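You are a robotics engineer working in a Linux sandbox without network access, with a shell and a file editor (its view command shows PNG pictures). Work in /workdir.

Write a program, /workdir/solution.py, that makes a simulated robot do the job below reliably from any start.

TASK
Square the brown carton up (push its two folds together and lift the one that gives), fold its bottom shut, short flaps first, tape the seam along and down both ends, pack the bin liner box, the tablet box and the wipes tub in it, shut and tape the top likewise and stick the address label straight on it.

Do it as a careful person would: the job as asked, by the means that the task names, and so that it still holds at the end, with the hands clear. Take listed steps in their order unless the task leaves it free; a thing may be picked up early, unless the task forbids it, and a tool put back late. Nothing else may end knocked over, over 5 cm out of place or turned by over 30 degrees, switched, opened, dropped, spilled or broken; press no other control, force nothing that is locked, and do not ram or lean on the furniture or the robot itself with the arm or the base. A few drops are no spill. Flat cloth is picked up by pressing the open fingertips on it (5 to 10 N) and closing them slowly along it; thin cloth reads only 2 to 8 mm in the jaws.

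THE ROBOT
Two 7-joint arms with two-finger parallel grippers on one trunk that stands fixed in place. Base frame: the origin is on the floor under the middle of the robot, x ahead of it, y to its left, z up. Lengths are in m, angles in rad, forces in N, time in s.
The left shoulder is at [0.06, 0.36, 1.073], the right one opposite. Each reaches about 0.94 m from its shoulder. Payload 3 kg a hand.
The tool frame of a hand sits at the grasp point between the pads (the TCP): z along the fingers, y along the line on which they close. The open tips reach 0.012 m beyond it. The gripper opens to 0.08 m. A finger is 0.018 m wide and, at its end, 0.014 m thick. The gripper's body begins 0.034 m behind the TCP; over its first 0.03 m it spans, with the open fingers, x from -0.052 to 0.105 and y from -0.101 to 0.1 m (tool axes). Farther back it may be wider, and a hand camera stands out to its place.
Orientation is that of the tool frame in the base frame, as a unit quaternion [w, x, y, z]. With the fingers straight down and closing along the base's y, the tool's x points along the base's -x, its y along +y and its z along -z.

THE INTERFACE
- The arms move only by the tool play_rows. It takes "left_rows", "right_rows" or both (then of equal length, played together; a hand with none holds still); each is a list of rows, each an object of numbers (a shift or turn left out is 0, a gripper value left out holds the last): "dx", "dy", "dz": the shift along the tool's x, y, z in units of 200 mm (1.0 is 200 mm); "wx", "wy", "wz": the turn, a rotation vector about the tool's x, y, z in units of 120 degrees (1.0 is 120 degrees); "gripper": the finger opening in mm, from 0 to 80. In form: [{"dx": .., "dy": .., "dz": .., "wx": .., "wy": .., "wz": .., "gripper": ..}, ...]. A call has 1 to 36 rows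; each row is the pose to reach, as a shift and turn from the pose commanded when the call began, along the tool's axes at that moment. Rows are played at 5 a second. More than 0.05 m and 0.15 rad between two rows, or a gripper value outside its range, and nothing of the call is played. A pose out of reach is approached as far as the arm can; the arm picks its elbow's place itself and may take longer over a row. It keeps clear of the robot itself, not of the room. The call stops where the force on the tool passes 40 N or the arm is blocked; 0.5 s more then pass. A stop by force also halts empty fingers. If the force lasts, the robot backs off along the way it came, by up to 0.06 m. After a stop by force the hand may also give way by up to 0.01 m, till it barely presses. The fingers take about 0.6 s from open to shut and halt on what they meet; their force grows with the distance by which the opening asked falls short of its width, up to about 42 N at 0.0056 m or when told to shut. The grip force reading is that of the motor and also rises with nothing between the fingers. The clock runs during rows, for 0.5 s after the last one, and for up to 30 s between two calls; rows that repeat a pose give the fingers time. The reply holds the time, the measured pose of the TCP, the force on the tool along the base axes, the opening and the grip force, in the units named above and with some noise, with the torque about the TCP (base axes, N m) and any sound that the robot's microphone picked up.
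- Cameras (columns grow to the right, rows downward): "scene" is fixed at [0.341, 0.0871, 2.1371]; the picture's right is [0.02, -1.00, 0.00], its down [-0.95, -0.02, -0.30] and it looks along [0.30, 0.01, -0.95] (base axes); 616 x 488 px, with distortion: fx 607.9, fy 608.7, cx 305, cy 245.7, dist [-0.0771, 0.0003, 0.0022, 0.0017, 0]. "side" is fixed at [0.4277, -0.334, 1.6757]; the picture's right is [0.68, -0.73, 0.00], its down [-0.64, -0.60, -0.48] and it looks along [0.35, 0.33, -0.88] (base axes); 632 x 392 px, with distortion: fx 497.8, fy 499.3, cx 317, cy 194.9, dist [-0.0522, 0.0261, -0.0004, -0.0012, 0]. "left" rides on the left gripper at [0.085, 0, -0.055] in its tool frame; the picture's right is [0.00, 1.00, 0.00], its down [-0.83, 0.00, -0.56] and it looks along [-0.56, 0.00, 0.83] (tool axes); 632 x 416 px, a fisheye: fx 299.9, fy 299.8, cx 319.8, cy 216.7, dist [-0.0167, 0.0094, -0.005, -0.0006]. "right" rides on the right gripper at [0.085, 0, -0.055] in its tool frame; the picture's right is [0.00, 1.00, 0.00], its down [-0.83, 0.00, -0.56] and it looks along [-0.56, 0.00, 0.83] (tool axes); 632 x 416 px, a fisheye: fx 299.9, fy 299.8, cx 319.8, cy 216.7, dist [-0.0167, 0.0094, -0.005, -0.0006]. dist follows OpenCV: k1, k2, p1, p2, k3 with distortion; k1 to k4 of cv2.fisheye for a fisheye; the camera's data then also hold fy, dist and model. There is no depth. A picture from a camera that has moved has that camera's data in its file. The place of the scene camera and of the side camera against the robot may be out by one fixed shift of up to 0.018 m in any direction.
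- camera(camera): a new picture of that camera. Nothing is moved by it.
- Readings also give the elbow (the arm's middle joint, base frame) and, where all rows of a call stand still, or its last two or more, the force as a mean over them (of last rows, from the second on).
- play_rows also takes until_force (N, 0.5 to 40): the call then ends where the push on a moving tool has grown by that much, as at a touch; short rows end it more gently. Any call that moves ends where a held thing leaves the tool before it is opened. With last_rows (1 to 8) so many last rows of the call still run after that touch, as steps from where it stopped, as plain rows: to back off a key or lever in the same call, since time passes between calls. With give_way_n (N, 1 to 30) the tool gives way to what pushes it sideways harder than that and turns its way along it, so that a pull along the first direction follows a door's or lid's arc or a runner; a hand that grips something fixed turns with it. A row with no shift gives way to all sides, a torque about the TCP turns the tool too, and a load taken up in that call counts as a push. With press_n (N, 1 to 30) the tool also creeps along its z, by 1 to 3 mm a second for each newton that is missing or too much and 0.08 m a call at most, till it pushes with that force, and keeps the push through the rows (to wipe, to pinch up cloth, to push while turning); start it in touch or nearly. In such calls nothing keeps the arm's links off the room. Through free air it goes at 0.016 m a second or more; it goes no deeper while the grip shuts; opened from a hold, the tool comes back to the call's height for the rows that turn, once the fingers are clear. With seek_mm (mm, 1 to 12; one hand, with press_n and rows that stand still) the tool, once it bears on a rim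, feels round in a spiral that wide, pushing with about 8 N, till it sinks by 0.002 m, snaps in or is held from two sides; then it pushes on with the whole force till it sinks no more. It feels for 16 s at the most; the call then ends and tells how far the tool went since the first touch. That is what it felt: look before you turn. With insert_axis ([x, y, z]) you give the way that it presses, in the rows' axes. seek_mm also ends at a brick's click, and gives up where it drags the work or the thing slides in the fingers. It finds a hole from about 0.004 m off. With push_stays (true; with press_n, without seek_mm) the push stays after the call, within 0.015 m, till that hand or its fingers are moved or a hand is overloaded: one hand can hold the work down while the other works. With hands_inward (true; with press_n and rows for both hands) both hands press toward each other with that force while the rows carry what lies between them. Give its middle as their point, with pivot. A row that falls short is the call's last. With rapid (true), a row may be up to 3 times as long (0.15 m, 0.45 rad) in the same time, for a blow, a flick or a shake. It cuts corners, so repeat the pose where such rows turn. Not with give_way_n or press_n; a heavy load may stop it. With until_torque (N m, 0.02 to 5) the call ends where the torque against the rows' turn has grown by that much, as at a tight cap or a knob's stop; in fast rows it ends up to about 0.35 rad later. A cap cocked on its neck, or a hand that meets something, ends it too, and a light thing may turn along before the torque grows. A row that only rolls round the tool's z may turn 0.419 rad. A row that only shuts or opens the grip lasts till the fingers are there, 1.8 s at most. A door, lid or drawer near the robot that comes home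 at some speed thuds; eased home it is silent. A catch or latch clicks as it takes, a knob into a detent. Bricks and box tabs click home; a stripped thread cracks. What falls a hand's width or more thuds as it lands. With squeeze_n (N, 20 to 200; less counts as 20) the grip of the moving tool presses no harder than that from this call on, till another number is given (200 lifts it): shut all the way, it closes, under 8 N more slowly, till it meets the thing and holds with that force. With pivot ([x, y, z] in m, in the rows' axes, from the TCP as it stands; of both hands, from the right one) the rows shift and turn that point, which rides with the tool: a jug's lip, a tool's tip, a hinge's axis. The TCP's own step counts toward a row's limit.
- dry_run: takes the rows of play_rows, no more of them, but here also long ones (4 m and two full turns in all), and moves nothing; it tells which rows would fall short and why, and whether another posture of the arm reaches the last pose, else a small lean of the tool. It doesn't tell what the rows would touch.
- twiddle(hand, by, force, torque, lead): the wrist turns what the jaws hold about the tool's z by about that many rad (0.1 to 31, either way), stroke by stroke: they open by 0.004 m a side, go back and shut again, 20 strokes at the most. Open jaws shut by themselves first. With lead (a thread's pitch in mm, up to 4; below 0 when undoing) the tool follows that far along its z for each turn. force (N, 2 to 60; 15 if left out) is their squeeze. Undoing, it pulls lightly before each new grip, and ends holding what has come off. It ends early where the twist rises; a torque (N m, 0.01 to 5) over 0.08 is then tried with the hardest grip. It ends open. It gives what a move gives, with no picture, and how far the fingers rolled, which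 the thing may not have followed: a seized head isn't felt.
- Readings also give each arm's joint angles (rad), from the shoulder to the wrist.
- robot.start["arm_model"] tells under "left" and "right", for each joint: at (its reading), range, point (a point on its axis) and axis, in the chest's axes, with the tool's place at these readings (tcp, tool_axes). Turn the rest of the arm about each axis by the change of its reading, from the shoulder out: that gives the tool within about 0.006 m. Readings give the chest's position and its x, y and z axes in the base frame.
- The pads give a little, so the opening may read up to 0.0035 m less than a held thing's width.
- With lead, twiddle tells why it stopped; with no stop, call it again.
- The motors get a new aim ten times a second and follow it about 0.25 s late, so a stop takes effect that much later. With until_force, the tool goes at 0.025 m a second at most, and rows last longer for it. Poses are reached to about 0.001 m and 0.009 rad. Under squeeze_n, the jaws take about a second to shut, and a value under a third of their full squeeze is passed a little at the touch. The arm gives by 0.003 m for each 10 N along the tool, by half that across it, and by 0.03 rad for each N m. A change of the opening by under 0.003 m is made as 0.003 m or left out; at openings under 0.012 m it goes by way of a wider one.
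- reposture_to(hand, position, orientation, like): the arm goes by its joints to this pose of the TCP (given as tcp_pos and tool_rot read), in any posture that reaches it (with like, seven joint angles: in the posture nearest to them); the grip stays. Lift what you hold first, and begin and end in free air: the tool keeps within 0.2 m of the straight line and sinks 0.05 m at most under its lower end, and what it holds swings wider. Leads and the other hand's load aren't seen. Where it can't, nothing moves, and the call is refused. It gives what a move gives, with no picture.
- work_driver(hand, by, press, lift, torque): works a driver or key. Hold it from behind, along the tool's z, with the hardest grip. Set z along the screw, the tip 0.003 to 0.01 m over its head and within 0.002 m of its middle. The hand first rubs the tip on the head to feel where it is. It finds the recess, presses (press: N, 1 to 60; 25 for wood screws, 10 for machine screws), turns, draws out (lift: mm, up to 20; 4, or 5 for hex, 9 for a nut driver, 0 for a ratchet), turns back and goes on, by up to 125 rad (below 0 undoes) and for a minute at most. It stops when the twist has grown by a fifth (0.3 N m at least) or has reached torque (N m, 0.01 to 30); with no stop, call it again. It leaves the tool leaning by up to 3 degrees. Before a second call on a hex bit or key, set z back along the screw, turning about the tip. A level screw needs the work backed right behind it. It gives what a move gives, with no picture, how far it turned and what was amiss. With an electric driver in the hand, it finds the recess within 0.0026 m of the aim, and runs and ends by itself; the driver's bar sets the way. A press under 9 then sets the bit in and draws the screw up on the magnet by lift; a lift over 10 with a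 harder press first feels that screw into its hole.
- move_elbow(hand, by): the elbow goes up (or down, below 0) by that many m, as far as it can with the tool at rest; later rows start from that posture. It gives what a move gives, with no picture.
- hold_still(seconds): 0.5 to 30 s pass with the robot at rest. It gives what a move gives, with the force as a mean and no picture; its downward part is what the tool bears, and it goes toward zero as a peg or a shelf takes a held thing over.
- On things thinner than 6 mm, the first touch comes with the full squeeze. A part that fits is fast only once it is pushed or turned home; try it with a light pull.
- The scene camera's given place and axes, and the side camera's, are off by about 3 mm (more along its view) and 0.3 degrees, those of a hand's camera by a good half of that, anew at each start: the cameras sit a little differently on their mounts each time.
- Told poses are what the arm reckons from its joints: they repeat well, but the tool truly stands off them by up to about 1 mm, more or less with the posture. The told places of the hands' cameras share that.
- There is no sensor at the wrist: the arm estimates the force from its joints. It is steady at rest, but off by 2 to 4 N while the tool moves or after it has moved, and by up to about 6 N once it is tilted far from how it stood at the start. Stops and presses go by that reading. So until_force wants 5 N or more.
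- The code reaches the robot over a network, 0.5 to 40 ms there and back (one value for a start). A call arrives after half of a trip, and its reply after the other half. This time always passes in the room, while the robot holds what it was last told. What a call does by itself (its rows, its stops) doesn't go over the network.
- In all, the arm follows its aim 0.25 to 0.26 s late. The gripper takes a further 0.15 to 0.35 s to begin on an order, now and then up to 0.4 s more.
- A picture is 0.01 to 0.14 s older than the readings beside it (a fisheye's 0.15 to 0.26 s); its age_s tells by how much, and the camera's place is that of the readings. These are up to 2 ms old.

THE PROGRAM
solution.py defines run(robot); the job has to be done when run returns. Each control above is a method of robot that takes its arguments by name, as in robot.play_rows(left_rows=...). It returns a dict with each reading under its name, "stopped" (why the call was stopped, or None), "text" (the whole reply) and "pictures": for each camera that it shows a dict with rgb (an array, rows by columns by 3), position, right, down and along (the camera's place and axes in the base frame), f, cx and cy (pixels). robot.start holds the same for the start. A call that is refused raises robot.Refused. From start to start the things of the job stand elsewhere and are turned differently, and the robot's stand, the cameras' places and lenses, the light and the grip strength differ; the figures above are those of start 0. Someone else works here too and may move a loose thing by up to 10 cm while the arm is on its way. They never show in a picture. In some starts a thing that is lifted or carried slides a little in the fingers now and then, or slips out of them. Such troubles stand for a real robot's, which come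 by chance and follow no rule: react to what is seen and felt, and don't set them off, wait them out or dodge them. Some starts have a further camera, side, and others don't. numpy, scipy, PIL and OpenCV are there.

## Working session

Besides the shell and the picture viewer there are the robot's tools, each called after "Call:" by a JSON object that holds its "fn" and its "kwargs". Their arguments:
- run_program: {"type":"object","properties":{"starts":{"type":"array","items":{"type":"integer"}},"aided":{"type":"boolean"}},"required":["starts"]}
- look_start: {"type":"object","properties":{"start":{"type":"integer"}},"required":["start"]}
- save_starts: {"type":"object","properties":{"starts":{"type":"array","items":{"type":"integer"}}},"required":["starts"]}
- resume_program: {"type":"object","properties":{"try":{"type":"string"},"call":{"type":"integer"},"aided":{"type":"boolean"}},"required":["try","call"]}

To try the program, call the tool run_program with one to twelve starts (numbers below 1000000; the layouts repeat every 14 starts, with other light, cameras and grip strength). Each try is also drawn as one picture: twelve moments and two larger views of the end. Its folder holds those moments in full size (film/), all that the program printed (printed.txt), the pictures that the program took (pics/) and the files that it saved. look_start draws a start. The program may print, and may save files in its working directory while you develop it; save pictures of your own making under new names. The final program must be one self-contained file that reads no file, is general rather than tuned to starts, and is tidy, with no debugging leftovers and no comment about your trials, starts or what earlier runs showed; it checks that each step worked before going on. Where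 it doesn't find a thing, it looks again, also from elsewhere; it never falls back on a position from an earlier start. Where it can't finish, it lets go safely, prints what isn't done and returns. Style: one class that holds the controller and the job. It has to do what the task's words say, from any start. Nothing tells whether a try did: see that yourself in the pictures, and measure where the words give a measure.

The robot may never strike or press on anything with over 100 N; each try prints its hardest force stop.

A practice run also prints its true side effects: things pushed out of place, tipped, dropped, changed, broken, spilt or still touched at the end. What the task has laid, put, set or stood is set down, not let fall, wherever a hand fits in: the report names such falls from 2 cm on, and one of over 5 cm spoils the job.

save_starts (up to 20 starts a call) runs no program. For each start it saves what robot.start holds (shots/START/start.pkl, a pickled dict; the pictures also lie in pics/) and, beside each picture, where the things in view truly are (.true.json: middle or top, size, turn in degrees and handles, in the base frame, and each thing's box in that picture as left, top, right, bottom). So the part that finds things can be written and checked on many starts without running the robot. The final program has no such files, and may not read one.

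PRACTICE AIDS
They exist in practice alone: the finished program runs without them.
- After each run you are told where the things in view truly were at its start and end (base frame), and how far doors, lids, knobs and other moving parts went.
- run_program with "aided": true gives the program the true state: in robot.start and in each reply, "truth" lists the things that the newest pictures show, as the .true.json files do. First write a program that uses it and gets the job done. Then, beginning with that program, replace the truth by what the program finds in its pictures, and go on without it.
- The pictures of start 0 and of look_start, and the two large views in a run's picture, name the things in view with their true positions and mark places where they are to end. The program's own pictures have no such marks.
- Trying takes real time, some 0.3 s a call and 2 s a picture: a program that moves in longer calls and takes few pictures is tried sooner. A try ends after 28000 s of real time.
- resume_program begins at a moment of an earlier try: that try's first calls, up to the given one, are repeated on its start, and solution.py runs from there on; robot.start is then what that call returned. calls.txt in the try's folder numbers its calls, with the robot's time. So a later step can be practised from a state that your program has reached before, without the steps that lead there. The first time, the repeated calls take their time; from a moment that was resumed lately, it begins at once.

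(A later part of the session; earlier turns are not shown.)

```bash
cd /workdir; cat dev/p/b_ctl.py
```

```text
class CartonPacker:
    """The controller of both arms and the job that they do."""

    def __init__(self, robot):
        self.robot = robot
        self.state = dict(robot.start)
        self.aim = {hand: self.pose(hand) for hand in SIDE}
        self.mounts = {hand: np.zeros(6) for hand in SIDE}
        self.places = {}
        self.carton = np.array([0.68, -0.04, -90, 2])
        self.top = TABLE + 0.01
        self.bench = None

    # The arms

    def pose(self, hand):
        w, x, y, z = self.state[hand + "_tool_rot"]
        return np.array(self.state[hand + "_tcp_pos"]), Rotation.from_quat([x, y, z, w]).as_matrix()

    def force(self, hand):
        return np.array(self.state[hand + "_force"])

    def opening(self, hand):
        return self.state[hand + "_gripper_width"]

    def in_step(self, paths, step, swing):
        """Cut the hands' paths into rows such that the hands pass their n-th poses together."""
        count = max(map(len, paths.values()))
        ways = {hand: np.array([np.r_[position, split(hand, axes)]
                                for position, axes in [self.aim[hand], *path] + path[-1:] * (count - len(path))])
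                for hand, path in paths.items()}
        legs = np.diff(list(ways.values()), axis=1)
        needed = np.maximum(np.linalg.norm(legs[..., :3], axis=2) / step,
                            (np.linalg.norm(legs[..., 3:5], axis=2) + np.abs(legs[..., 5])) / swing)
        stages = np.concatenate([np.linspace(i, i + 1, int(n) + 2)[1:] for i, n in enumerate(needed.max(0))])
        rows = {hand: np.column_stack([np.interp(stages, range(count + 1), c) for c in way.T]) for hand, way in ways.items()}
        return {hand: [(row[:3], join(row[3:])) for row in rows[hand]] for hand in paths}

    def row(self, hand, pose, grip):
        position, axes = self.aim[hand]
        numbers = np.r_[axes.T @ (pose[0] - position) / 0.2,
                        Rotation.from_matrix(axes.T @ pose[1]).as_rotvec(degrees=True) / 120]
        row = dict(zip(("dx", "dy", "dz", "wx", "wy", "wz"), numbers.tolist()))
        return row if grip is None else {**row, "gripper": float(np.clip(grip * 1000, 0, 80))}

    def play(self, paths, grips=None, step=0.045, swing=8.0, **options):
        """Lead the hands through their lists of poses. Tells whether a touch that was asked for ended it."""
        poses = self.in_step(paths, step, swing)
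        for first in range(0, max(map(len, poses.values())), 36):
            part = {hand: poses[hand][first:first + 36] for hand in poses}
            rows = {hand + "_rows": [self.row(hand, pose, (grips or {}).get(hand)) for pose in part[hand]] for hand in part}
            self.state.update(self.robot.play_rows(**rows, **options))
            stopped = self.state["stopped"]
            strayed = stopped or "press_n" in options or "out of reach" in self.state["text"]
            self.aim.update({hand: self.pose(hand) if strayed else part[hand][-1] for hand in part})
            if stopped and "until_force" in options:
                return True
            if stopped:
                raise InterruptedError(f"the arm was stopped: {stopped}")
        return False

    def play_both(self, moments, **options):
        return self.play({hand: [moment[hand] for moment in moments] for hand in moments[0]}, **options)

    def nudge(self, hand, by, **options):
        return self.play({hand: [shifted(self.aim[hand], by)]}, **options)

    def jaws(self, hand, opening, **options):
        self.play({hand: [self.aim[hand]]}, {hand: opening}, **options)
        return self.opening(hand)

    def wait(self, seconds):
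        self.state.update(self.robot.hold_still(seconds=seconds))

    def settle(self, paths, grips=None, **options):
        """Go through poses in free air, come to rest, and reckon further moves from where the hands then are."""
        count = max(map(len, paths.values())) + 2
        self.play({hand: path + path[-1:] * (count - len(path)) for hand, path in paths.items()}, grips, **options)
        self.aim.update({hand: self.pose(hand) for hand in paths})
        if any(np.linalg.norm(self.aim[hand][0] - path[-1][0]) > 0.015 for hand, path in paths.items()):
            raise RuntimeError("a pose is out of reach")

    def travel(self, goals, grips=None, over=None):
        """Go up, across and down; by default high enough to pass the carton."""
        over = over or max(self.top + FLAP + 0.06, 0.93)
        lifted = lambda pose: (spot(pose[0], max(pose[0][2], over)), pose[1])
        self.settle({hand: [lifted(self.aim[hand]), lifted(goal), goal] for hand, goal in goals.items()}, grips)

    # Looking

    def picture(self, hand):
        picture = develop(self.robot.camera(camera=hand)["pictures"][hand])
        return {**remounted(picture, self.mounts[hand]), "hand": hand}

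    def pictures_from(self, goals):
        self.travel(goals, {hand: 0.08 for hand in goals})
        return [self.picture(hand) for hand in goals]

    def side_views(self, z, back=0.0):
        return {hand: (spot(self.carton, z) + Y * side * 0.17 - X * back, leaning(Y * side, 15)) for hand, side in SIDE.items()}

    def match_carton(self, pictures, shape, spread):
        """Fit the carton where it is thought to be, else wherever its colour shows."""
        masks = [paint(picture, "brown") for picture in pictures]
        middles = [point for p, m in zip(pictures, masks) for point in patches(p, m, (TABLE + self.top) / 2)[:1]]
        guesses = [self.carton] + [np.r_[np.mean(middles, 0)[:2], self.carton[2] + yaw, self.carton[3:]]
                                   for yaw in (0, 25, -25, 55, -55, 90) if middles]
        return match(pictures, masks, shape, guesses, np.array(spread, float))

    def find_carton(self, shape, spread):
        for rise, back in ((0.16, 0), (0.22, 0.07), (0.12, -0.03)):
            pictures = self.pictures_from(self.side_views(max(self.top, 0.84) + rise, back))
            place, score = self.match_carton(pictures, shape, spread)
            if score > 0.7:
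                self.carton = place
                return pictures
        raise RuntimeError("the carton isn't found as it should be")

    def find_tube(self, angle, doubt):
        self.carton = np.r_[self.carton[:3], angle]
        return self.find_carton(lambda place, _: tube_shape(place), (0.05, 0.05, 20, doubt))

    def find_standing(self, long_flaps, short_flaps):
        self.carton = np.r_[self.carton[:4], long_flaps, long_flaps, short_flaps, short_flaps]
        return self.find_carton(lambda place, _: carton_shape(place, self.top), (0.05, 0.05, 20, 3, 15, 15, 15, 15))

    def spot_thing(self, name, picture):
        """Look for a loose thing in one picture and note its place. Tells whether it is there."""
        mask = paint(picture, TONES[name])
        guesses = [self.places[name]] if name in self.places else []
        if name == GUN:
            guesses += [np.r_[(point - heading(yaw) * ahead)[:2], yaw] for point in patches(picture, mask, 0.8)
                        for yaw in (0, 45, -45) for ahead in (0, 0.126)]
        elif name == TUB:
            guesses += [np.r_[point[:2], 0] for point in patches(picture, paint(picture, "yellow"), 0.79)]
        else:
            z = TABLE + SIZES[name][2] * (1 if name == LABEL else 0.6)
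            guesses += [np.r_[point[:2], yaw] for point in patches(picture, mask, z) for yaw in (0, 45, -45, 90)]
        place, score = match([picture], [mask], lambda place, _: thing_shape(name, place), guesses, np.array([0.03, 0.03, 30]))
        if score > 0.65:
            self.places[name] = np.r_[place[:2], wrap(place[2], 360 if name == GUN else 180)]
        return score > 0.65

    def survey(self, hand, names):
        """Find loose things on that hand's side of the table, from one place after another."""
        for x, y, z in ((0.6, 0.32, 1.1), (0.7, 0.42, 1.05), (0.66, 0.18, 1.07), (0.54, 0.3, 1.0)):
            if names:
                picture, = self.pictures_from({hand: (np.array([x, y * SIDE[hand], z]), leaning(-X, 8))})
                names = [name for name in names if not self.spot_thing(name, picture)]
        if names:
            raise RuntimeError("not found: " + ", ".join(names))

    def calibrate(self, pictures):
        """Learn how the cameras sit on their mounts from several views of the flat carton."""
        def shape(numbers, picture):
            true = remounted(picture, numbers[4:10] if picture["hand"] == LEFT else numbers[10:])
            return [picture["position"] + (corners - true["position"]) @ true["axes"].T @ picture["axes"]
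                    for corners in tube_shape(numbers)]

        numbers, score = match(pictures, [paint(picture, "brown") for picture in pictures], shape,
                               [np.r_[self.carton, np.zeros(12)]],
                               np.array([0.01, 0.01, 3, 0.3] + ([0.2] * 3 + [0.002] * 3) * 2), reach=6)
        if score > 0.85:
            self.carton = numbers[:4]
            self.mounts = {LEFT: numbers[4:10], RIGHT: numbers[10:]}
        return score > 0.85

    def slot_shade(self, pictures, yaw):
        """How bright the carton is where the slots between its flaps are if the fold towards yaw gives."""
        line = spot(self.carton, TABLE + 0.01) + np.outer(np.r_[-0.115:-0.06:8j, 0.06:0.115:8j], heading(yaw + 90))
        shades = []
        for picture in pictures:
            pixels = [pixels_of(picture, line - heading(yaw) * offset) for offset in np.arange(0.028, 0.043, 0.001)]
            values = cv2.remap(picture["hsv"][..., 2], np.float32(pixels), None, cv2.INTER_LINEAR).mean(1)
            shades.append(values.min() / max(values.max(), 1e-3))
        return np.mean(shades)

    def find_everything(self):
        for _ in range(3):
            pictures = self.find_tube(2, 0.3)
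            pictures += self.pictures_from({hand: (spot(self.carton, 1.09) + Y * side * 0.16 - X * 0.08, DOWN)
                                            for hand, side in SIDE.items()})
            pictures += self.pictures_from(self.side_views(0.9))
            if self.calibrate(pictures):
                break
        self.carton[2] = wrap(min(self.carton[2], self.carton[2] + 180, key=lambda yaw: self.slot_shade(pictures[:4], yaw)))
        self.survey(LEFT, [LINER, TABLET, TUB, LABEL])
        self.survey(RIGHT, [GUN])
```

```bash
cd /workdir; cat dev/p/c_goods.py dev/p/d_square.py
```

```text
    # The goods

    def obstacles(self, but):
        boxes = [box for name, place in self.places.items() if name != but for box in footprints(name, place)]
        if self.top < TABLE + 0.05:
            return boxes + [(spot(self.carton), self.carton[2], (LENGTH + WIDTH) / 2, HALF_TUBE, 0.012)]
        return boxes + [(spot(self.carton), self.carton[2], HALF_LENGTH, 0.135, self.top + FLAP - TABLE)]

    def merit(self, name, place, grip):
        """How well the left hand can take a thing at that place with that grip; below zero if it can't."""
        pose = grasp_pose(name, place, grip)
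        wrist = pose[0] - 0.21 * pose[1][:, 2]
        roll = split(LEFT, pose[1])[2] - np.degrees(np.arctan2(wrist[1] - 0.36, wrist[0] - 0.06))
        reach = max(stretch(LEFT, shifted(pose, UP * rise)) for rise in (0, 0.2))
        if not -200 < roll < 110 or reach > 0.717:
            return -1.0
        width = grip_width(name, grip)
        points = hand_points(pose, min(width + 0.024, 0.08))
        space = min(room(points, self.obstacles(name)), points[:, 2].min() - TABLE, 0.015) - 0.004
        doubt = 30 * max(reach - 0.685, 0) + abs(grip[2]) / 8 + grip[1] / 100 + 30 * abs(grip[3]) + 8 * (width > 0.07)
        return space / (1 + doubt)

    def packing_grips(self, name):
        return [(twist, PACKING[name][2], 0, 0, 0.007) for twist in range(0, 360, 30 if name == TUB else 180)]

    def moving_grips(self, name):
        twists = range(0, 360, {TUB: 30, TABLET: 90, LINER: 180}[name])
        shifts = (0, -0.02, 0.02) if name == LINER else (0,)
        return list(itertools.product(twists, (0, 15, 30, 40, 50), (0, -12, 12), shifts, (0.005, -0.002)))

    def best_grip(self, name, place, grips):
        merit, grip = max((self.merit(name, place, grip), grip) for grip in grips)
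        return grip if merit > 0 else None

    def pick(self, name, grips):
        """Take a thing with the best of these grips and lift it. Gives that grip, or None if none is free."""
        for _ in tries(f"the {name} can't be picked up", 5):
            place = self.places[name]
            grip = self.best_grip(name, place, grips)
            if grip is None:
                return None
            pose, width = grasp_pose(name, place, grip), grip_width(name, grip)
            picture, = self.pictures_from({LEFT: shifted(pose, UP * 0.07)})
            if not self.spot_thing(name, picture):
                self.survey(LEFT, [name])
                continue
            if name == TUB:
                self.places[name][2] = place[2]
            self.places[name][2] = place[2] + wrap(self.places[name][2] - place[2], 180)
            if np.linalg.norm((self.places[name] - place) * (1, 1, 0.001)) > 0.012:
                continue
            pose = grasp_pose(name, self.places[name], grip)
            self.play({LEFT: [shifted(pose, UP * 0.045)] * 4}, {LEFT: width + 0.024})
            blocked = self.play({LEFT: [pose]}, step=0.01, until_force=9)
            if not blocked and abs(self.jaws(LEFT, 0, squeeze_n=25) - width) < 0.006:
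                self.nudge(LEFT, UP * 0.03, step=0.01)
                self.nudge(LEFT, UP * 0.1, step=0.03)
                return grip
            self.jaws(LEFT, width + 0.024)
            self.nudge(LEFT, UP * 0.08, step=0.02)

    def free_place(self, name, grip):
        """The roomiest place clear of the bench from which the thing can be packed."""
        boxes, best = self.obstacles(name), (0.0, None)
        for place in itertools.product(np.arange(0.6, 0.81, 0.03), np.arange(self.bench + 0.32, 0.45, 0.03), range(0, 360, 30)):
            outline = lattice(*((-size / 2, size / 2) for size in SIZES[name][:2]), (0, 0)) @ turn(UP, -place[2])
            space = min(room(outline + spot(place), boxes), 0.06) - 0.015
            worth = space / (1 + np.linalg.norm((place - self.places[name])[:2]) + abs(wrap(place[2] - self.places[name][2])) / 500)
            if worth > best[0] and self.merit(name, place, grip) > 0.002:
                if max(self.merit(name, place, other) for other in self.packing_grips(name)) > 0.006:
                    best = (worth, np.array(place))
        return self.places[name] if best[1] is None else best[1]

    def move_aside(self, name):
        grip = self.pick(name, self.moving_grips(name))
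        if grip is None:
            raise RuntimeError(f"there is no room to take the {name}")
        place = self.free_place(name, grip)
        pose = grasp_pose(name, place, grip)
        self.travel({LEFT: shifted(pose, UP * 0.03)}, over=0.92)
        self.play({LEFT: [shifted(pose, UP * 0.008)]}, step=0.01)
        self.play({LEFT: [shifted(pose, -UP * 0.003)]}, step=0.003, until_force=6)
        self.jaws(LEFT, grip_width(name, grip) + 0.024)
        self.nudge(LEFT, UP * 0.08, step=0.02)
        self.places[name] = place

    def packing_pose(self, name, share, rise):
        """The pose with the thing this high over its place, and this share of the way from the carton's middle."""
        left, near, lean, tilt, edge, floor = PACKING[name]
        tilted = turn(self.left, tilt * share)
        position = self.on(left, near * share - edge, rise - floor) + tilted @ (self.near * edge + UP * (SIZES[name][2] - 0.007))
        return position, tilted @ leaning(self.left, lean, -1)

    def pack(self, name):
        for _ in tries(f"the {name} can't be taken as the carton needs it"):
            grip = self.pick(name, self.packing_grips(name))
            if grip is not None:
                break
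            self.move_aside(name)
        above = self.packing_pose(name, 0, 0.2)
        self.travel({LEFT: (above[0] + self.left * 0.25, above[1])})
        self.settle({LEFT: [above]})
        self.play({LEFT: [self.packing_pose(name, 0, 0.06)]}, step=0.018)
        self.play({LEFT: [self.packing_pose(name, t, 0.06 - 0.052 * t) for t in np.linspace(0, 1, 9)[1:]]})
        self.play({LEFT: [self.packing_pose(name, 1, 0)]}, step=0.003, until_force=6)
        self.jaws(LEFT, grip_width(name, grip) + 0.012)
        way = [(1, 0.012), *((t, 0.09 - 0.065 * t) for t in np.linspace(1, 0, 7)), (0, 0.21)]
        self.play({LEFT: [self.packing_pose(name, *stage) for stage in way]}, step=0.03)
        del self.places[name]
        self.picture(LEFT)
        self.nudge(LEFT, self.left * 0.25)

    def pack_goods(self):
        self.play({RIGHT: [(np.array([0.6, -0.42, 1.05]), DOWN)]})
        for name in (LINER, TABLET, TUB):
            self.pack(name)
        self.jaws(LEFT, 0.08, squeeze_n=200)
        self.find_standing(-42, 0)

    # Squaring and turning the carton

    def clear_bench(self):
        """Choose where to work, clear of the tape gun, and move the goods that are in the way there."""
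        across = -Y * np.sign(sin(-self.carton[2]))
        middle = spot((BENCH_X, 0))
        fold = middle - across * (LENGTH + WIDTH) / 2
        poses = [backstop_pose(fold - across * 0.008, across, 2), backstop_pose(fold + across * 0.065, across, 58, 0.0238),
                 hook_pose(fold + across * 0.008, across, 2), hook_pose(fold + across * 0.08, across, 20),
                 *clasp_poses(middle + UP * 0.052, Y, HALF_WIDTH + 0.025, -35, 46).values()]
        swept = np.vstack([hand_points(pose, 0.08) for pose in poses]
                          + [middle + lattice((-HALF_TUBE, HALF_TUBE), (-0.185, 0.185), (0, 0))])

        def lack(name, y):
            return max(0.012 - room(swept + Y * y, footprints(name, self.places[name])), 0)

        def cost(y):
            return 1000 * lack(GUN, y) + sum(lack(name, y) > 0 for name in PACKING) + 25 * abs(y + 0.06)

        self.bench = min(np.arange(-0.11, 0.001, 0.005), key=cost)
        for name in (TUB, TABLET, LINER):
            if lack(name, self.bench) > 0:
                self.move_aside(name)
        self.jaws(LEFT, 0.08, squeeze_n=200)

    def drag_to_bench(self):
        """Slide the flat carton under the fingertips of one hand till it lies straight at the bench."""
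        for _ in tries("the flat carton can't be slid into place", 6):
            self.find_tube(2, 0.3)
            offset, twist = spot((BENCH_X - 0.005, self.bench)) - spot(self.carton), wrap(90 - self.carton[2], 180)
            if np.linalg.norm(offset) < 0.007 and abs(twist) < 2.5:
                return
            hand, other = (LEFT, RIGHT) if self.carton[1] + offset[1] / 2 > -0.02 else (RIGHT, LEFT)
            axes = turn(UP, -twist) @ DOWN
            lever = turn(UP, -twist) @ (-0.03, 0.05 * SIDE[hand], 0)
            start = spot(self.carton, TABLE + 0.034) + lever
            self.travel({hand: (start, axes), other: shifted(self.aim[other], Y * SIDE[other] * 0.12)})
            self.nudge(hand, -UP * 0.02, step=0.003, until_force=6)
            start = spot(start, self.aim[hand][0][2])
            way = [(start + offset * t + turn(UP, twist * t) @ lever - lever, turn(UP, twist * t) @ axes) for t in (0.35, 0.7, 1.07)]
            self.play({hand: way}, step=0.012, swing=4, press_n=5)
            self.nudge(hand, UP * 0.06)

    def lift_fold(self, back, hook, fold, across):
        """Push the two folds together, raise the one that gives and carry the carton a little way with it."""
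        def both(stop_at, hook_at, angle):
            return {back: backstop_pose(fold + across * stop_at, across, np.interp(angle, (24, 72), (2, 46))),
                    hook: hook_pose(fold + across * hook_at, across, angle)}

        self.travel({hand: shifted(pose, UP * 0.02) for hand, pose in both(-0.008, 0.008, 2).items()}, {back: 0.04, hook: 0.08})
        self.play_both([both(-0.008, 0.008, 2)], step=0.01)
        rest, closed = self.force(hook) - self.force(back), 0.0
        for _ in tries("the folds can't be pushed together", 8):
            self.play_both([both(closed, -closed, 2)] * 2)
            push = (self.force(hook) - self.force(back) - rest) @ across / 2
            if push > 28:
                break
            closed += np.clip((31 - push) * 0.0005, 0.001, 0.008)

        def stroke(angle, shift):
            inward = closed + 0.0005 * (np.interp(angle, (6, 18, 30), (push, 9, 2)) - push)
            return both(shift + inward, shift - inward, angle)

        self.play_both([stroke(angle, 0) for angle in (3, 4.5, 6)])
        self.play_both([stroke(angle, np.interp(angle, (28, 60), (0, 0.08))) for angle in np.r_[8:20:2, 20:75:3]])
        self.play_both([stroke(angle, 0.08) for angle in range(71, 22, -4)] + [both(0.074, 0.082, 20)])
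        return fold + across * 0.08

    def push_over(self, back, hook, fold, across, start):
        """Bend the walls well past square and hold them there, so that they spring back to square."""
        def both(angle):
            slope = max(((height - CARD) * cos(angle) - CARD) / sin(angle) * -1 - depth
                        for height, depth in ((0.0085, 0.0095), (0.0238, 0)))
            return {back: backstop_pose(fold + across * (0.001 - slope), across, 58, 0.0238),
                    hook: hook_pose(fold, across, angle, np.interp(angle, (20, 60, 86, 100, 120), (0, 0.001, 0.009, 0.008, 0.001)))}

        self.settle({back: [backstop_pose(fold - across * 0.015, across, 2), backstop_pose(fold - across * 0.012, across, 58, 0.0238)]},
                    step=0.01, swing=7)
        self.play_both([both(start)], step=0.008)
        self.play_both([both(angle) for angle in np.arange(start, 87, 3)])
        self.play({back: [shifted(self.aim[back], UP * up - across * out) for up, out in ((0.005, 0.02), (0.16, 0.04))]}, step=0.035)
        self.play({hook: [both(angle)[hook] for angle in np.linspace(90, 134, 12)]})
        self.wait(25)
        self.play({hook: [hook_pose(fold, across, angle) for angle in np.linspace(130, 100, 10)]
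                   + [hook_pose(fold + across * 0.01 * i, across, 100, -0.003 * i) for i in range(1, 8)]})

    def square(self):
        for _ in tries("the carton doesn't stay square"):
            if self.carton[3] < 15:
                self.drag_to_bench()
            across, angle = heading(self.carton[2]), self.carton[3]
            back, hook = (LEFT, RIGHT) if across[1] < 0 else (RIGHT, LEFT)
            fold = spot(self.carton) - across * (LENGTH + WIDTH * cos(angle)) / 2
            if angle < 15:
                fold, angle = self.lift_fold(back, hook, fold, across), 20
            else:
                self.travel({back: backstop_pose(fold - across * 0.015, across, 2),
                             hook: hook_pose(fold + across * 0.012, across, angle)}, {back: 0.04, hook: 0.08})
            self.push_over(back, hook, fold, across, angle)
            self.carton[:2], self.top = (fold + across * LENGTH / 2)[:2], TABLE + WIDTH + 2 * CARD
            self.find_tube(90, 30)
            if abs(self.carton[3] - 90) < 10:
                return

    def roll(self, yaw, half_span, lean, half, grip, way, goal):
        """Take the carton between both hands and roll it a quarter turn, away from the robot if way is 1.

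        The hands face each other along yaw. half holds half the carton's depth and height before the roll,
        grip where the hands take it: ahead of its middle and above the table.
        """
        def clasp(share, gap, rise=0.0, pitch=None):
            axis = heading(yaw + (90 - yaw) * share)
            middle = spot(self.carton[:2] + (goal - self.carton[:2]) * share, TABLE + rise + half @ (sin(90 * share), cos(90 * share)))
            middle += turn(axis, way * 90 * share) @ (np.cross(axis, UP) * grip[0] + UP * (grip[1] - half[1]))
            return clasp_poses(middle, axis, half_span + gap, 10 + way * (90 * share - 45) if pitch is None else pitch, lean)

        half, goal = np.array(half), np.array(goal)
        if self.aim[LEFT][0][2] > self.top + 0.1:
            self.travel(clasp(0, 0.025), {LEFT: 0.05, RIGHT: 0.05}, over=self.top + 0.12)
        else:
            self.settle({hand: [clasp(0, 0.025, pitch=pitch)[hand] for pitch in range(-35, 56, 15)] for hand in SIDE}, step=0.025)
        rest = self.force(LEFT) - self.force(RIGHT)
        self.play_both([clasp(0, -0.005)], step=0.008)
        if (self.force(LEFT) - self.force(RIGHT) - rest) @ heading(yaw) / 2 < 4:
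            raise RuntimeError("the carton isn't between the hands")
        self.play_both([clasp(0, -0.005, 0.01)] + [clasp(share, -0.005, 0.02) for share in np.linspace(0, 1, 17)])
        self.play_both([clasp(1, -0.005, 0.001)], step=0.006)
        self.play_both([clasp(1, 0.025)], step=0.008)
        self.carton[:2] = goal

    def swing_to_bench(self):
        """Carry the open carton by a long flap till it stands at the bench with its seam pointing ahead."""
        def pinch(place, rise):
            return spot(place, self.top + 0.066 + rise) - heading(place[2] + 90) * (WIDTH + CARD) / 2, turn(UP, place[2]) @ DOWN

        goal = np.array([BENCH_X, self.bench, 0])
        for _ in tries("the carton can't be set straight", 4):
            self.find_standing(0, 0)
            start = np.r_[self.carton[:2], wrap(self.carton[2] + 45, 180) - 45]
            if np.linalg.norm((start - goal)[:2]) < 0.012 and abs(start[2]) < 4:
                self.carton[2] = start[2]
                return
            self.travel({RIGHT: pinch(start, 0.05), LEFT: shifted(self.aim[LEFT], Y * 0.15)}, {RIGHT: 0.04})
            self.play({RIGHT: [pinch(start, 0)]}, step=0.02)
            if self.jaws(RIGHT, 0) > 0.0005:
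                self.play({RIGHT: [pinch(start + (goal - start) * share, 0.02) for share in np.linspace(0, 1, 16)]}, step=0.01)
                self.play({RIGHT: [pinch(goal, 0)]}, step=0.005)
                self.carton[:3] = goal
            self.jaws(RIGHT, 0.03)

    def stand_bottom_up(self):
        way = -np.sign(sin(self.carton[2]))
        self.roll(wrap(self.carton[2] - 90, 180) + 90, HALF_LENGTH, 42, (HALF_TUBE, HALF_WIDTH), (0, 0.11), way, (BENCH_X - 0.012, self.bench))
        self.carton, self.top = np.r_[self.carton[:2], -90, 0], TABLE + WALL + FLAP - 0.0005
        self.swing_to_bench()

    def stand_upright(self):
        half, goal = (self.top - TABLE + CARD / 2) / 2, (BENCH_X, self.bench)
        self.roll(self.carton[2] + 90, HALF_WIDTH, 46, (HALF_LENGTH, half), (0, 0.125), -1, goal)
        self.roll(90, HALF_WIDTH, 46, (half, HALF_LENGTH), (-0.021, HALF_LENGTH), -1, goal)
        self.carton, self.top = np.r_[goal, 0, -self.carton[3]], TABLE + WALL + 0.0015
        self.swing_to_bench()
```

```bash
cd /workdir; cat dev/p/e_flaps.py dev/p/z_run.py dev/hook.py dev/mk.py dev/vt.py
```

```text
    # The flaps

    @property
    def left(self):
        return heading(self.carton[2] + 90)

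    @property
    def near(self):
        return -heading(self.carton[2])

    def on(self, left, near, up):
        """A point counted from the middle of the standing carton's rim."""
        return spot(self.carton, self.top + up) + self.left * left + self.near * near

    def on_long_flap(self, side, angle, radius, face, axes, gap=0.0):
        """The pose that touches the outer (face 1) or inner (face -1) face of a long flap folded in by this angle."""
        out = self.left * side
        normal = face * (out * cos(angle) + UP * sin(angle))
        point = self.on(side * (WIDTH + CARD) / 2, 0, 0) + (UP * cos(angle) - out * sin(angle)) * radius
        return touching(point + normal * (CARD / 2 + gap), normal, axes)

    def spread_long_flaps(self):
        """Bend both long flaps outward, out of the way of the short ones and of the goods."""
        def both(angle, gap=0.0):
            return {hand: self.on_long_flap(side, angle, 0.051, -1, leaning(self.left * side, 8), gap) for hand, side in SIDE.items()}

        for _ in tries("the long flaps don't stay open"):
            start = min(max(self.carton[4:6]), 2)
            self.travel(both(start, 0.012), {LEFT: 0, RIGHT: 0})
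            self.play_both([both(angle) for angle in np.linspace(start, -77, 12)])
            self.wait(8)
            self.play_both([both(angle) for angle in np.linspace(-68, -28, 4)])
            self.find_standing(-42, 0)
            if max(self.carton[4:6]) < -28:
                return

    def crease_pose(self, end, angle, rise=0.0):
        """The shut fingertips bear on the free edge of the near (end 1) or far (end -1) short flap."""
        axes = turn(self.left, np.interp(angle, (20, 75), (-18, 0)) * (end < 0)) @ leaning(-self.left, 12, -1)
        height = FLAP * cos(angle) + CARD / 2 * sin(angle) - np.interp(angle, (25, 45), (0.007, 0.005))
        height += 0.018 * np.tan(np.radians(max(angle - 90, 0)))
        return held_at(self.on(-0.012, end * ((LENGTH + CARD) / 2 - FLAP * sin(angle)), height + rise), axes, (-0.009, 0.004 * end, 0.012))

    def fold_short_flaps(self):
        for _ in tries("the short flaps don't stay down"):
            self.nudge(LEFT, self.left * 0.1)
            for end, start in zip((-1, 1), self.carton[6:8]):
                if start < 40:
                    self.travel({RIGHT: self.crease_pose(end, start, 0.008)}, {RIGHT: 0}, over=self.top + FLAP + 0.05)
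                    self.play({RIGHT: [self.crease_pose(end, angle) for angle in np.linspace(start, 108, 18)]})
                    self.wait(8)
                    self.play({RIGHT: [self.crease_pose(end, angle) for angle in np.linspace(100, 50, 5)]})
            self.find_standing(-40, 60)
            if min(self.carton[6:8]) > 40:
                return

    def push_pose(self, hand, angle, gap=0.0):
        if hand == LEFT:
            axes = leaning(self.left, np.interp(angle, (-30, 60, 90), (75, 70, 52)))
            return self.on_long_flap(1, angle, np.interp(angle, (-15, 40), (0.071, 0.055)), 1, axes, gap)
        return self.on_long_flap(-1, angle, 0.058, 1, leaning(-self.left, np.interp(angle, (-40, 20), (60, 42)), -1), gap)

    def fold_long_flaps(self):
        """Hold both short flaps flat with the right hand, fold the left long flap on them, then the right one."""
        def hold(height):
            return held_at(self.on(-0.02, 0, height), leaning(-self.left, 28, -1), (-0.009, 0, 0.012))

        def push(hand, first, last, count):
            self.play({hand: [self.push_pose(hand, angle) for angle in np.linspace(first, last, count)]})

        def outside(hand):
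            return shifted(self.push_pose(hand, -40, 0.02), self.left * SIDE[hand] * 0.035)

        self.travel({LEFT: outside(LEFT), RIGHT: hold(0.045)}, {LEFT: 0, RIGHT: 0.08})
        self.play({LEFT: [self.push_pose(LEFT, -40, 0.012)], RIGHT: [hold(-0.011)]}, step=0.008)
        push(LEFT, -40, 70, 25)
        position, axes = shifted(self.aim[RIGHT], UP * 0.02)
        self.play({RIGHT: [(position, axes), (position - axes[:, 2] * 0.09, axes)]}, step=0.035)
        push(LEFT, 75, 94, 5)
        self.travel({RIGHT: outside(RIGHT)}, {RIGHT: 0}, over=self.top + FLAP + 0.04)
        self.play({RIGHT: [self.push_pose(RIGHT, -40, 0.012)]}, step=0.02)
        push(RIGHT, -40, 92, 20)
        self.wait(8)
        self.play({hand: [self.push_pose(hand, angle) for angle in np.linspace(86, 40, 6)] for hand in SIDE})
        self.play({hand: [shifted(self.aim[hand], UP * 0.07 + self.left * side * 0.08)] for hand, side in SIDE.items()})
        self.find_standing(52, 75)
        if min(self.carton[4:6]) < 35:
            raise RuntimeError("the long flaps don't stay down")

    # The tape

    def gun_pose(self, rise):
        place = self.places[GUN]
        return spot(place, 0.78 + rise) + heading(place[2]) * 0.035, turn(UP, place[2]) @ DOWN

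    def take_gun(self):
        for _ in tries("the tape gun can't be picked up", 5):
            place = self.places[GUN]
            picture, = self.pictures_from({RIGHT: self.gun_pose(0.14)})
            if not self.spot_thing(GUN, picture):
                self.survey(RIGHT, [GUN])
            elif np.linalg.norm((self.places[GUN] - place) * (1, 1, 0.001)) < 0.02:
                self.settle({RIGHT: [self.gun_pose(0.045)]}, {RIGHT: 0.055}, step=0.03)
                blocked = self.play({RIGHT: [self.gun_pose(0)]}, step=0.01, until_force=9)
                if not blocked and abs(self.jaws(RIGHT, 0) - 0.022) < 0.003:
                    self.picture(RIGHT)
                    self.play({RIGHT: [self.gun_pose(0.03)]}, step=0.01)
                    self.play({RIGHT: [self.gun_pose(0.25)]}, step=0.03)
                    return
                self.jaws(RIGHT, 0.055)

    def put_gun_back(self):
        position, axes = self.aim[RIGHT]
        self.settle({RIGHT: [(position - self.left * 0.1 + UP * 0.03, axes), (np.array([0.58, -0.33, 1.15]), axes),
                             self.gun_pose(0.28), self.gun_pose(0.02)]}, step=0.035)
        self.picture(RIGHT)
        self.play({RIGHT: [self.gun_pose(-0.01)]}, step=0.004, until_force=6)
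        self.jaws(RIGHT, 0.055)
        self.nudge(RIGHT, UP * 0.1)

    def roller_pose(self, near, up, lean=0.0):
        """The pose that has the gun's roller there, with the handle leaning towards the robot."""
        x, y = UP * cos(lean) + self.near * sin(lean), UP * sin(lean) - self.near * cos(lean)
        return held_at(self.on(0, near, up), np.column_stack([x, y, np.cross(x, y)]), (-0.2, -0.034, 0))

    def run_roller(self, stages):
        self.play({RIGHT: [self.roller_pose(*stage) for stage in stages]})

    def tape(self, tail):
        """Hold the flaps shut and run the gun up the far end, along the seam and down the near end."""
        def straddle(height):
            return self.on(0, 0.078, height + 0.012), facing(-UP, self.near)

        self.travel({LEFT: straddle(0.06), RIGHT: self.gun_pose(0.2)}, {LEFT: 0.036})
        self.play({LEFT: [straddle(-0.003)]}, step=0.01)
        self.take_gun()
        start = self.roller_pose(-0.14, -tail)
        self.settle({RIGHT: [(np.array([0.68, -0.36, 1.12]), self.aim[RIGHT][1]), (np.array([0.72, -0.3, 1.18]), start[1]),
                             shifted(start, UP * 0.1), start]}, step=0.035)
        self.picture(RIGHT)
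        self.run_roller([(near, -tail) for near in (-0.134, -0.128, -0.124, -0.12, -0.117, -0.117, -0.117)])
        self.run_roller([(-0.117, up) for up in np.linspace(0.005 - tail, -0.011, 8)]
                        + [(-0.118, -0.005), (-0.119, 0.002), (-0.119, 0.009), (-0.117, 0.015), (-0.112, 0.018), (-0.104, 0.018)])
        self.run_roller([(-0.102, 0.014), (-0.102, 0.012)] + [(near, 0.012) for near in np.linspace(-0.098, -0.065, 8)])
        anchor = touching(self.on(0.052, 0.02, CARD / 2), UP, leaning(self.left, 45))
        self.nudge(LEFT, UP * 0.03)
        self.settle({LEFT: [shifted(anchor, (self.left + UP) * 0.06), shifted(anchor, UP * 0.01)]}, {LEFT: 0})
        self.play({LEFT: [shifted(anchor, -UP * 0.006)]}, step=0.005)
        self.run_roller([(near, 0.012) for near in np.linspace(-0.06, 0.09, 20)])
        self.run_roller([(0.09 + 0.01 * t, 0.012 - 0.003 * t, 55 * t) for t in np.linspace(0, 1, 14)[1:]])
        corner = ((0.106, 0.01), (0.112, 0.011), (0.118, 0.01), (0.123, 0.006), (0.125, 0), (0.124, -0.006), (0.122, -0.012))
        self.run_roller([(*point, 55) for point in corner] + [(0.119, up, 55) for up in np.linspace(-0.018, -tail, 8)])
        self.run_roller([(0.119, -tail, lean) for lean in np.repeat((50, 46, 42), 3)])
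        self.run_roller([(near, -tail, 42) for near in np.linspace(0.125, 0.165, 6)])
        self.nudge(LEFT, self.left * 0.03 + UP * 0.06)
        self.put_gun_back()
        self.find_standing(90, 90)
        if min(self.carton[4:6]) < 80:
            raise RuntimeError("the tape doesn't hold the flaps")

    # The label

    def stick_label(self):
        for _ in tries("the label can't be taken"):
            place = self.places[LABEL]
            ahead = heading(place[2])
            picture, = self.pictures_from({LEFT: (spot(place, 0.96) - ahead * 0.12, leaning(-ahead, 15))})
            if not self.spot_thing(LABEL, picture):
                self.survey(LEFT, [LABEL])
                continue
            ahead = heading(self.places[LABEL][2])
            tips = spot(self.places[LABEL], TABLE + SIZES[LABEL][2]) - ahead * 0.044
            self.travel({LEFT: label_pose(tips - ahead * 0.04, ahead, 40)}, {LEFT: 0.03}, over=0.93)
            self.play({LEFT: [label_pose(tips, ahead, 40), label_pose(tips + UP * 0.009, ahead, 40)]}, step=0.008)
            self.jaws(LEFT, 0)
            self.nudge(LEFT, UP * 0.1, step=0.006)
            self.picture(LEFT)
            break
        ahead, end = -self.near, self.on(0.037, -0.057, 0.002)
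        self.travel({LEFT: label_pose(end - ahead * 0.077 + UP * 0.09, ahead, 30)}, over=self.top + 0.13)
        self.wait(1)
        self.picture(LEFT)
        stages = ((0.077, 0.064, 30), (0.086, 0.05, 38), (0.092, 0.038, 48), (0.094, 0.03, 55))
        self.play({LEFT: [label_pose(end - ahead * back + UP * up, ahead, pitch) for back, up, pitch in stages]}, step=0.004, swing=3)
        self.jaws(LEFT, 0.014)
        self.nudge(LEFT, UP * 0.02 - ahead * 0.03, step=0.004)
        self.find_standing(90, 90)
        axes = facing(-UP, self.near)
        self.travel({LEFT: (self.on(0.037, -0.045, 0.04), axes), RIGHT: shifted(self.aim[RIGHT], -Y * 0.15)}, {LEFT: 0.03})
        for near in np.linspace(-0.045, 0.045, 4):
            self.play({LEFT: [(self.on(0.037, near, up), axes) for up in (0.025, 0.016, 0.012, 0.009, 0.009, 0.009)]})
            self.nudge(LEFT, UP * 0.016)
        self.find_standing(90, 90)

    # The job

    def steps(self):
        return [("finding the things", self.find_everything),
                ("making room", self.clear_bench),
                ("squaring the carton", self.square),
                ("standing it bottom up", self.stand_bottom_up),
                ("opening the long bottom flaps", self.spread_long_flaps),
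                ("folding the short bottom flaps", self.fold_short_flaps),
                ("folding the long bottom flaps", self.fold_long_flaps),
                ("taping the bottom", lambda: self.tape(0.055)),
                ("turning the carton upright", self.stand_upright),
                ("opening the long top flaps", self.spread_long_flaps),
                ("packing the goods", self.pack_goods),
                ("folding the short top flaps", self.fold_short_flaps),
                ("folding the long top flaps", self.fold_long_flaps),
                ("taping the top", lambda: self.tape(0.047)),
                ("sticking the label on", self.stick_label)]

    def let_go(self):
        pass

    def work(self):
        steps = self.steps()
        for index, (_, step) in enumerate(steps):
            try:
                step()
            except (RuntimeError, InterruptedError, self.robot.Refused) as trouble:
                print(f"Given up because {trouble}. Not done: " + "; ".join(name for name, _ in steps[index:]))
                self.let_go()
                return
        print("The carton is packed, taped and labelled.")


def run(robot):
    CartonPacker(robot).work()


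# ---------------- dev hook ----------------
import pickle, base64, sys as _sys, traceback
np.set_printoptions(precision=4, suppress=True, linewidth=220)
_log = open('log.txt', 'w', buffering=1)
def L(*a): print(*a, file=_log)
def _f(v, n=0): return '[' + ' '.join(f'{x:.{n}f}' for x in v) + ']'
def _who():
    fr = _sys._getframe(1); names = []
    while fr:
        n = fr.f_code.co_name
        if fr.f_lineno < HOOKLINE and n not in ('play', 'play_both', 'nudge', 'settle', 'work', 'run', '<listcomp>', '<lambda>', '<dictcomp>', 'picture', 'pictures_from') and fr.f_globals is globals(): names.append(f'{n}:{fr.f_lineno}')
        fr = fr.f_back
    return '<'.join(names[:2])
class Spy:
    def __init__(s, robot):
        s.r = robot; s.start = robot.start; s.Refused = robot.Refused; s.n = CALL0; s.T = {}; s.fresh = {}; s.last = dict(robot.start); s.job = None
    def __getattr__(s, name):
        fn = getattr(s.r, name)
        def call(**kw):
            s.n += 1
            try: r = fn(**kw)
            except s.Refused as e:
                L(s.n, name, _who(), 'REFUSED', e); raise
            t = r.get('truth'); t = (t['things'] if isinstance(t, dict) else t) or []
            if name == 'camera':
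                s.T.update({x['name']: x for x in t}); s.fresh.update({x['name']: s.n for x in t})
                pc = dict(r['pictures'][kw['camera']]); rgb = pc.pop('rgb')
                pickle.dump(dict(pic=pc, png=cv2.imencode('.png', rgb)[1], truth=t, mount=s.job.mounts.get(kw['camera']), carton=s.job.carton, top=s.job.top, places=s.job.places), open(f"c{s.n:03d}_{kw['camera']}.pkl", 'wb'))
                L(s.n, 'pic', kw['camera'], _who())
                return r
            s.last.update(r)
            hs = [h for h in SIDE if h + '_rows' in kw or kw.get('hand') == h] or list(SIDE)
            o = f"{s.n} t{r.get('time', 0):.0f} {_who()} {'' if name == 'play_rows' else name}"
            for h in hs:
                if h + '_tcp_pos' in r: o += f" |{h[0]} {_f(np.array(r[h + '_tcp_pos']) * 1000)} F{_f(r[h + '_force'], 1)} w{r[h + '_gripper_width'] * 1000:.1f} q{_f(r[h + '_joint angles'], 1)}"
            L(o)
            for l in r['text'].split('\n'):
                if l and not l.startswith(('left_', 'right_', 'time', 'chest', 'truth', 'left joints', 'right joints', 'stops so far', 'taken')): L('     >>', l[:200])
            return r
        return call
class Dev(CartonPacker):
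    def truth_carton(s):
        T = {n: t for n, t in s.robot.T.items() if s.robot.fresh[n] > s.robot.n - 3 and n.startswith('brown')}
        c = T.get('brown carton'); o = ''
        if c: o += f"front {c['centre']} yaw {c['yaw']} tilt {c['tilt']} "
        if 'brown carton inside' in T: o += f"inside {T['brown carton inside']['top']} "
        return o + ' '.join(f"{n.split()[2][0]}{n.split()[3][0].upper()}={t['now']}" for n, t in sorted(T.items(), key=lambda x: x[0].split()[::-1]) if 'now' in t and abs(t['now']) > 1)
    def match_carton(s, *a):
        r = super().match_carton(*a); L('   FIT', None if r[0] is None else (_f(r[0][:2] * 1000, 1), _f(r[0][2:], 1)), f'sc {r[1]:.2f}'); L('   TRUE', s.truth_carton()); return r
    def calibrate(s, *a):
        r = super().calibrate(*a); L('   CAL', r, s.carton, [_f(m * [1, 1, 1, 1e3, 1e3, 1e3], 2) for m in s.mounts.values()]); return r
    def slot_shade(s, p, yaw):
        r = super().slot_shade(p, yaw); L(f'   slot {yaw:.0f} {r:.2f}'); return r
    def spot_thing(s, name, picture):
        r = super().spot_thing(name, picture); t = s.robot.T.get('red tape gun' if name == GUN else name); o = f'   SPOT {name} {r} {s.places.get(name)} sc {LASTSCORE[0]:.2f}'
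        if t and name in s.places:
            c = t['handles'][0] if name == GUN else t['centre']; p = s.places[name]
            o += f" err {_f((p[:2] - c[:2]) * 1000, 1)} {wrap(p[2] - t['yaw'] - 90 * (name == LABEL), 180):.1f} z{c[2]} tilt {t['tilt']}"
        L(o); return r
    def steps(s):
        def wrap_step(i, name, fn):
            def go():
                L(f'=== stage {i} {name} after call {s.robot.n}')
                pickle.dump((s.robot.n, {k: v for k, v in vars(s).items() if k not in ('robot', 'state')}), open(f'stage{i}.pkl', 'wb'))
                try: fn()
                except BaseException: L(traceback.format_exc()[-900:]); raise
            return go
        return [(n, wrap_step(i, n, f)) for i, (n, f) in enumerate(super().steps())][FIRST:LAST]
LASTSCORE = [0]; _match = match
def match(*a, **k):
    r = _match(*a, **k); LASTSCORE[0] = r[1]; return r
def run(robot):
    spy = Spy(robot); job = Dev(spy); spy.job = job
    if STATE: vars(job).update(pickle.loads(base64.b64decode(STATE)))
    job.work(); L('END', spy.n, spy.last['time'])
"""mk.py [last] [run_dir first] | mk.py final"""
import sys,glob,pickle,base64
src=''.join(open(f).read() for f in sorted(glob.glob('/workdir/dev/p/*.py')))
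a=sys.argv[1:]
if a[:1]==['final']: open('/workdir/solution.py','w').write(src); sys.exit()
last=int(a[0]) if a else 99; first=0; state=None; call=0
if len(a)>1:
    first=int(a[2]); call,st=pickle.load(open(f'{a[1]}/stage{first}.pkl','rb')); state=base64.b64encode(pickle.dumps(st)).decode(); print('resume at call',call)
open('/workdir/solution.py','w').write(src+f'\nHOOKLINE={src.count(chr(10))}; FIRST={first}; LAST={last}; CALL0={call}; STATE={state!r}\n'+open('/workdir/dev/hook.py').read())
import sys,pickle,glob,time,json; sys.path.insert(0,'/workdir/dev')
exec(''.join(open(f).read() for f in sorted(glob.glob('/workdir/dev/p/*.py'))))
from PIL import Image
np.set_printoptions(precision=4, suppress=True, linewidth=200)
def raw(f):
    d=pickle.load(open(glob.glob(f if f.startswith('/') else f'/workdir/runs/{f}*')[0],'rb'))
    if 'png' in d: d['pic']['rgb']=cv2.imdecode(d['png'],1)
    return d
def ld(f,cal=True):
    d=raw(f); t=d.get('truth') or []; t=t['things'] if isinstance(t,dict) else t
    m=d.get('mount'); pc=remounted(develop(d['pic']),m if cal and m is not None else np.zeros(6)); pc['hand']=LEFT if 'left' in glob.glob(f if f.startswith('/') else f'/workdir/runs/{f}*')[0] else RIGHT; pc['d']=d
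    return pc,{x['name']:x for x in t}
def overlay(pc,mask,solids):
    im=pc['rgb'].copy()
    if mask is not None:
        e=cv2.morphologyEx(mask.astype(np.uint8),cv2.MORPH_GRADIENT,np.ones((2,2)))>0; im[e]=(0,255,255)
    if solids is not None:
        g=np.argwhere(np.ones(im.shape[:2]))[:,::-1]; m=miss(pc,rays(pc,g),solids).reshape(im.shape[:2]); im[np.abs(m)<0.5]=(255,0,255)
    im[~pc['free']]//=2
    return im
def sheet(ims,cols=3,f='/workdir/dev/v.png',size=(632,416)):
    ims=[cv2.resize(i,size,interpolation=cv2.INTER_AREA if i.shape[1]>size[0] else cv2.INTER_CUBIC) for i in ims]; ims=ims+[ims[0]*0]*(-len(ims)%cols)
    Image.fromarray(np.vstack([np.hstack(ims[i:i+cols]) for i in range(0,len(ims),cols)])).save(f)
```

```bash
cd /workdir; ls runs/046_start28 | head -80
```

```text
c002_left.pkl
c003_right.pkl
c005_left.pkl
c006_right.pkl
c008_left.pkl
c009_right.pkl
c011_left.pkl
c013_right.pkl
c016_left.pkl
c017_right.pkl
c023_left.pkl
c024_right.pkl
c041_left.pkl
c042_right.pkl
c049_left.pkl
c050_right.pkl
c058_left.pkl
c059_right.pkl
c065_left.pkl
c066_right.pkl
c077_left.pkl
c078_right.pkl
c091_left.pkl
c092_right.pkl
c096_right.pkl
c100_right.pkl
c105_right.pkl
c120_right.pkl
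c125_left.pkl
c126_right.pkl
calls.txt
film
film.png
log.txt
pics
printed.txt
solution.py
stage0.pkl
stage1.pkl
stage2.pkl
stage3.pkl
stage4.pkl
stage5.pkl
stage6.pkl
stage7.pkl
```

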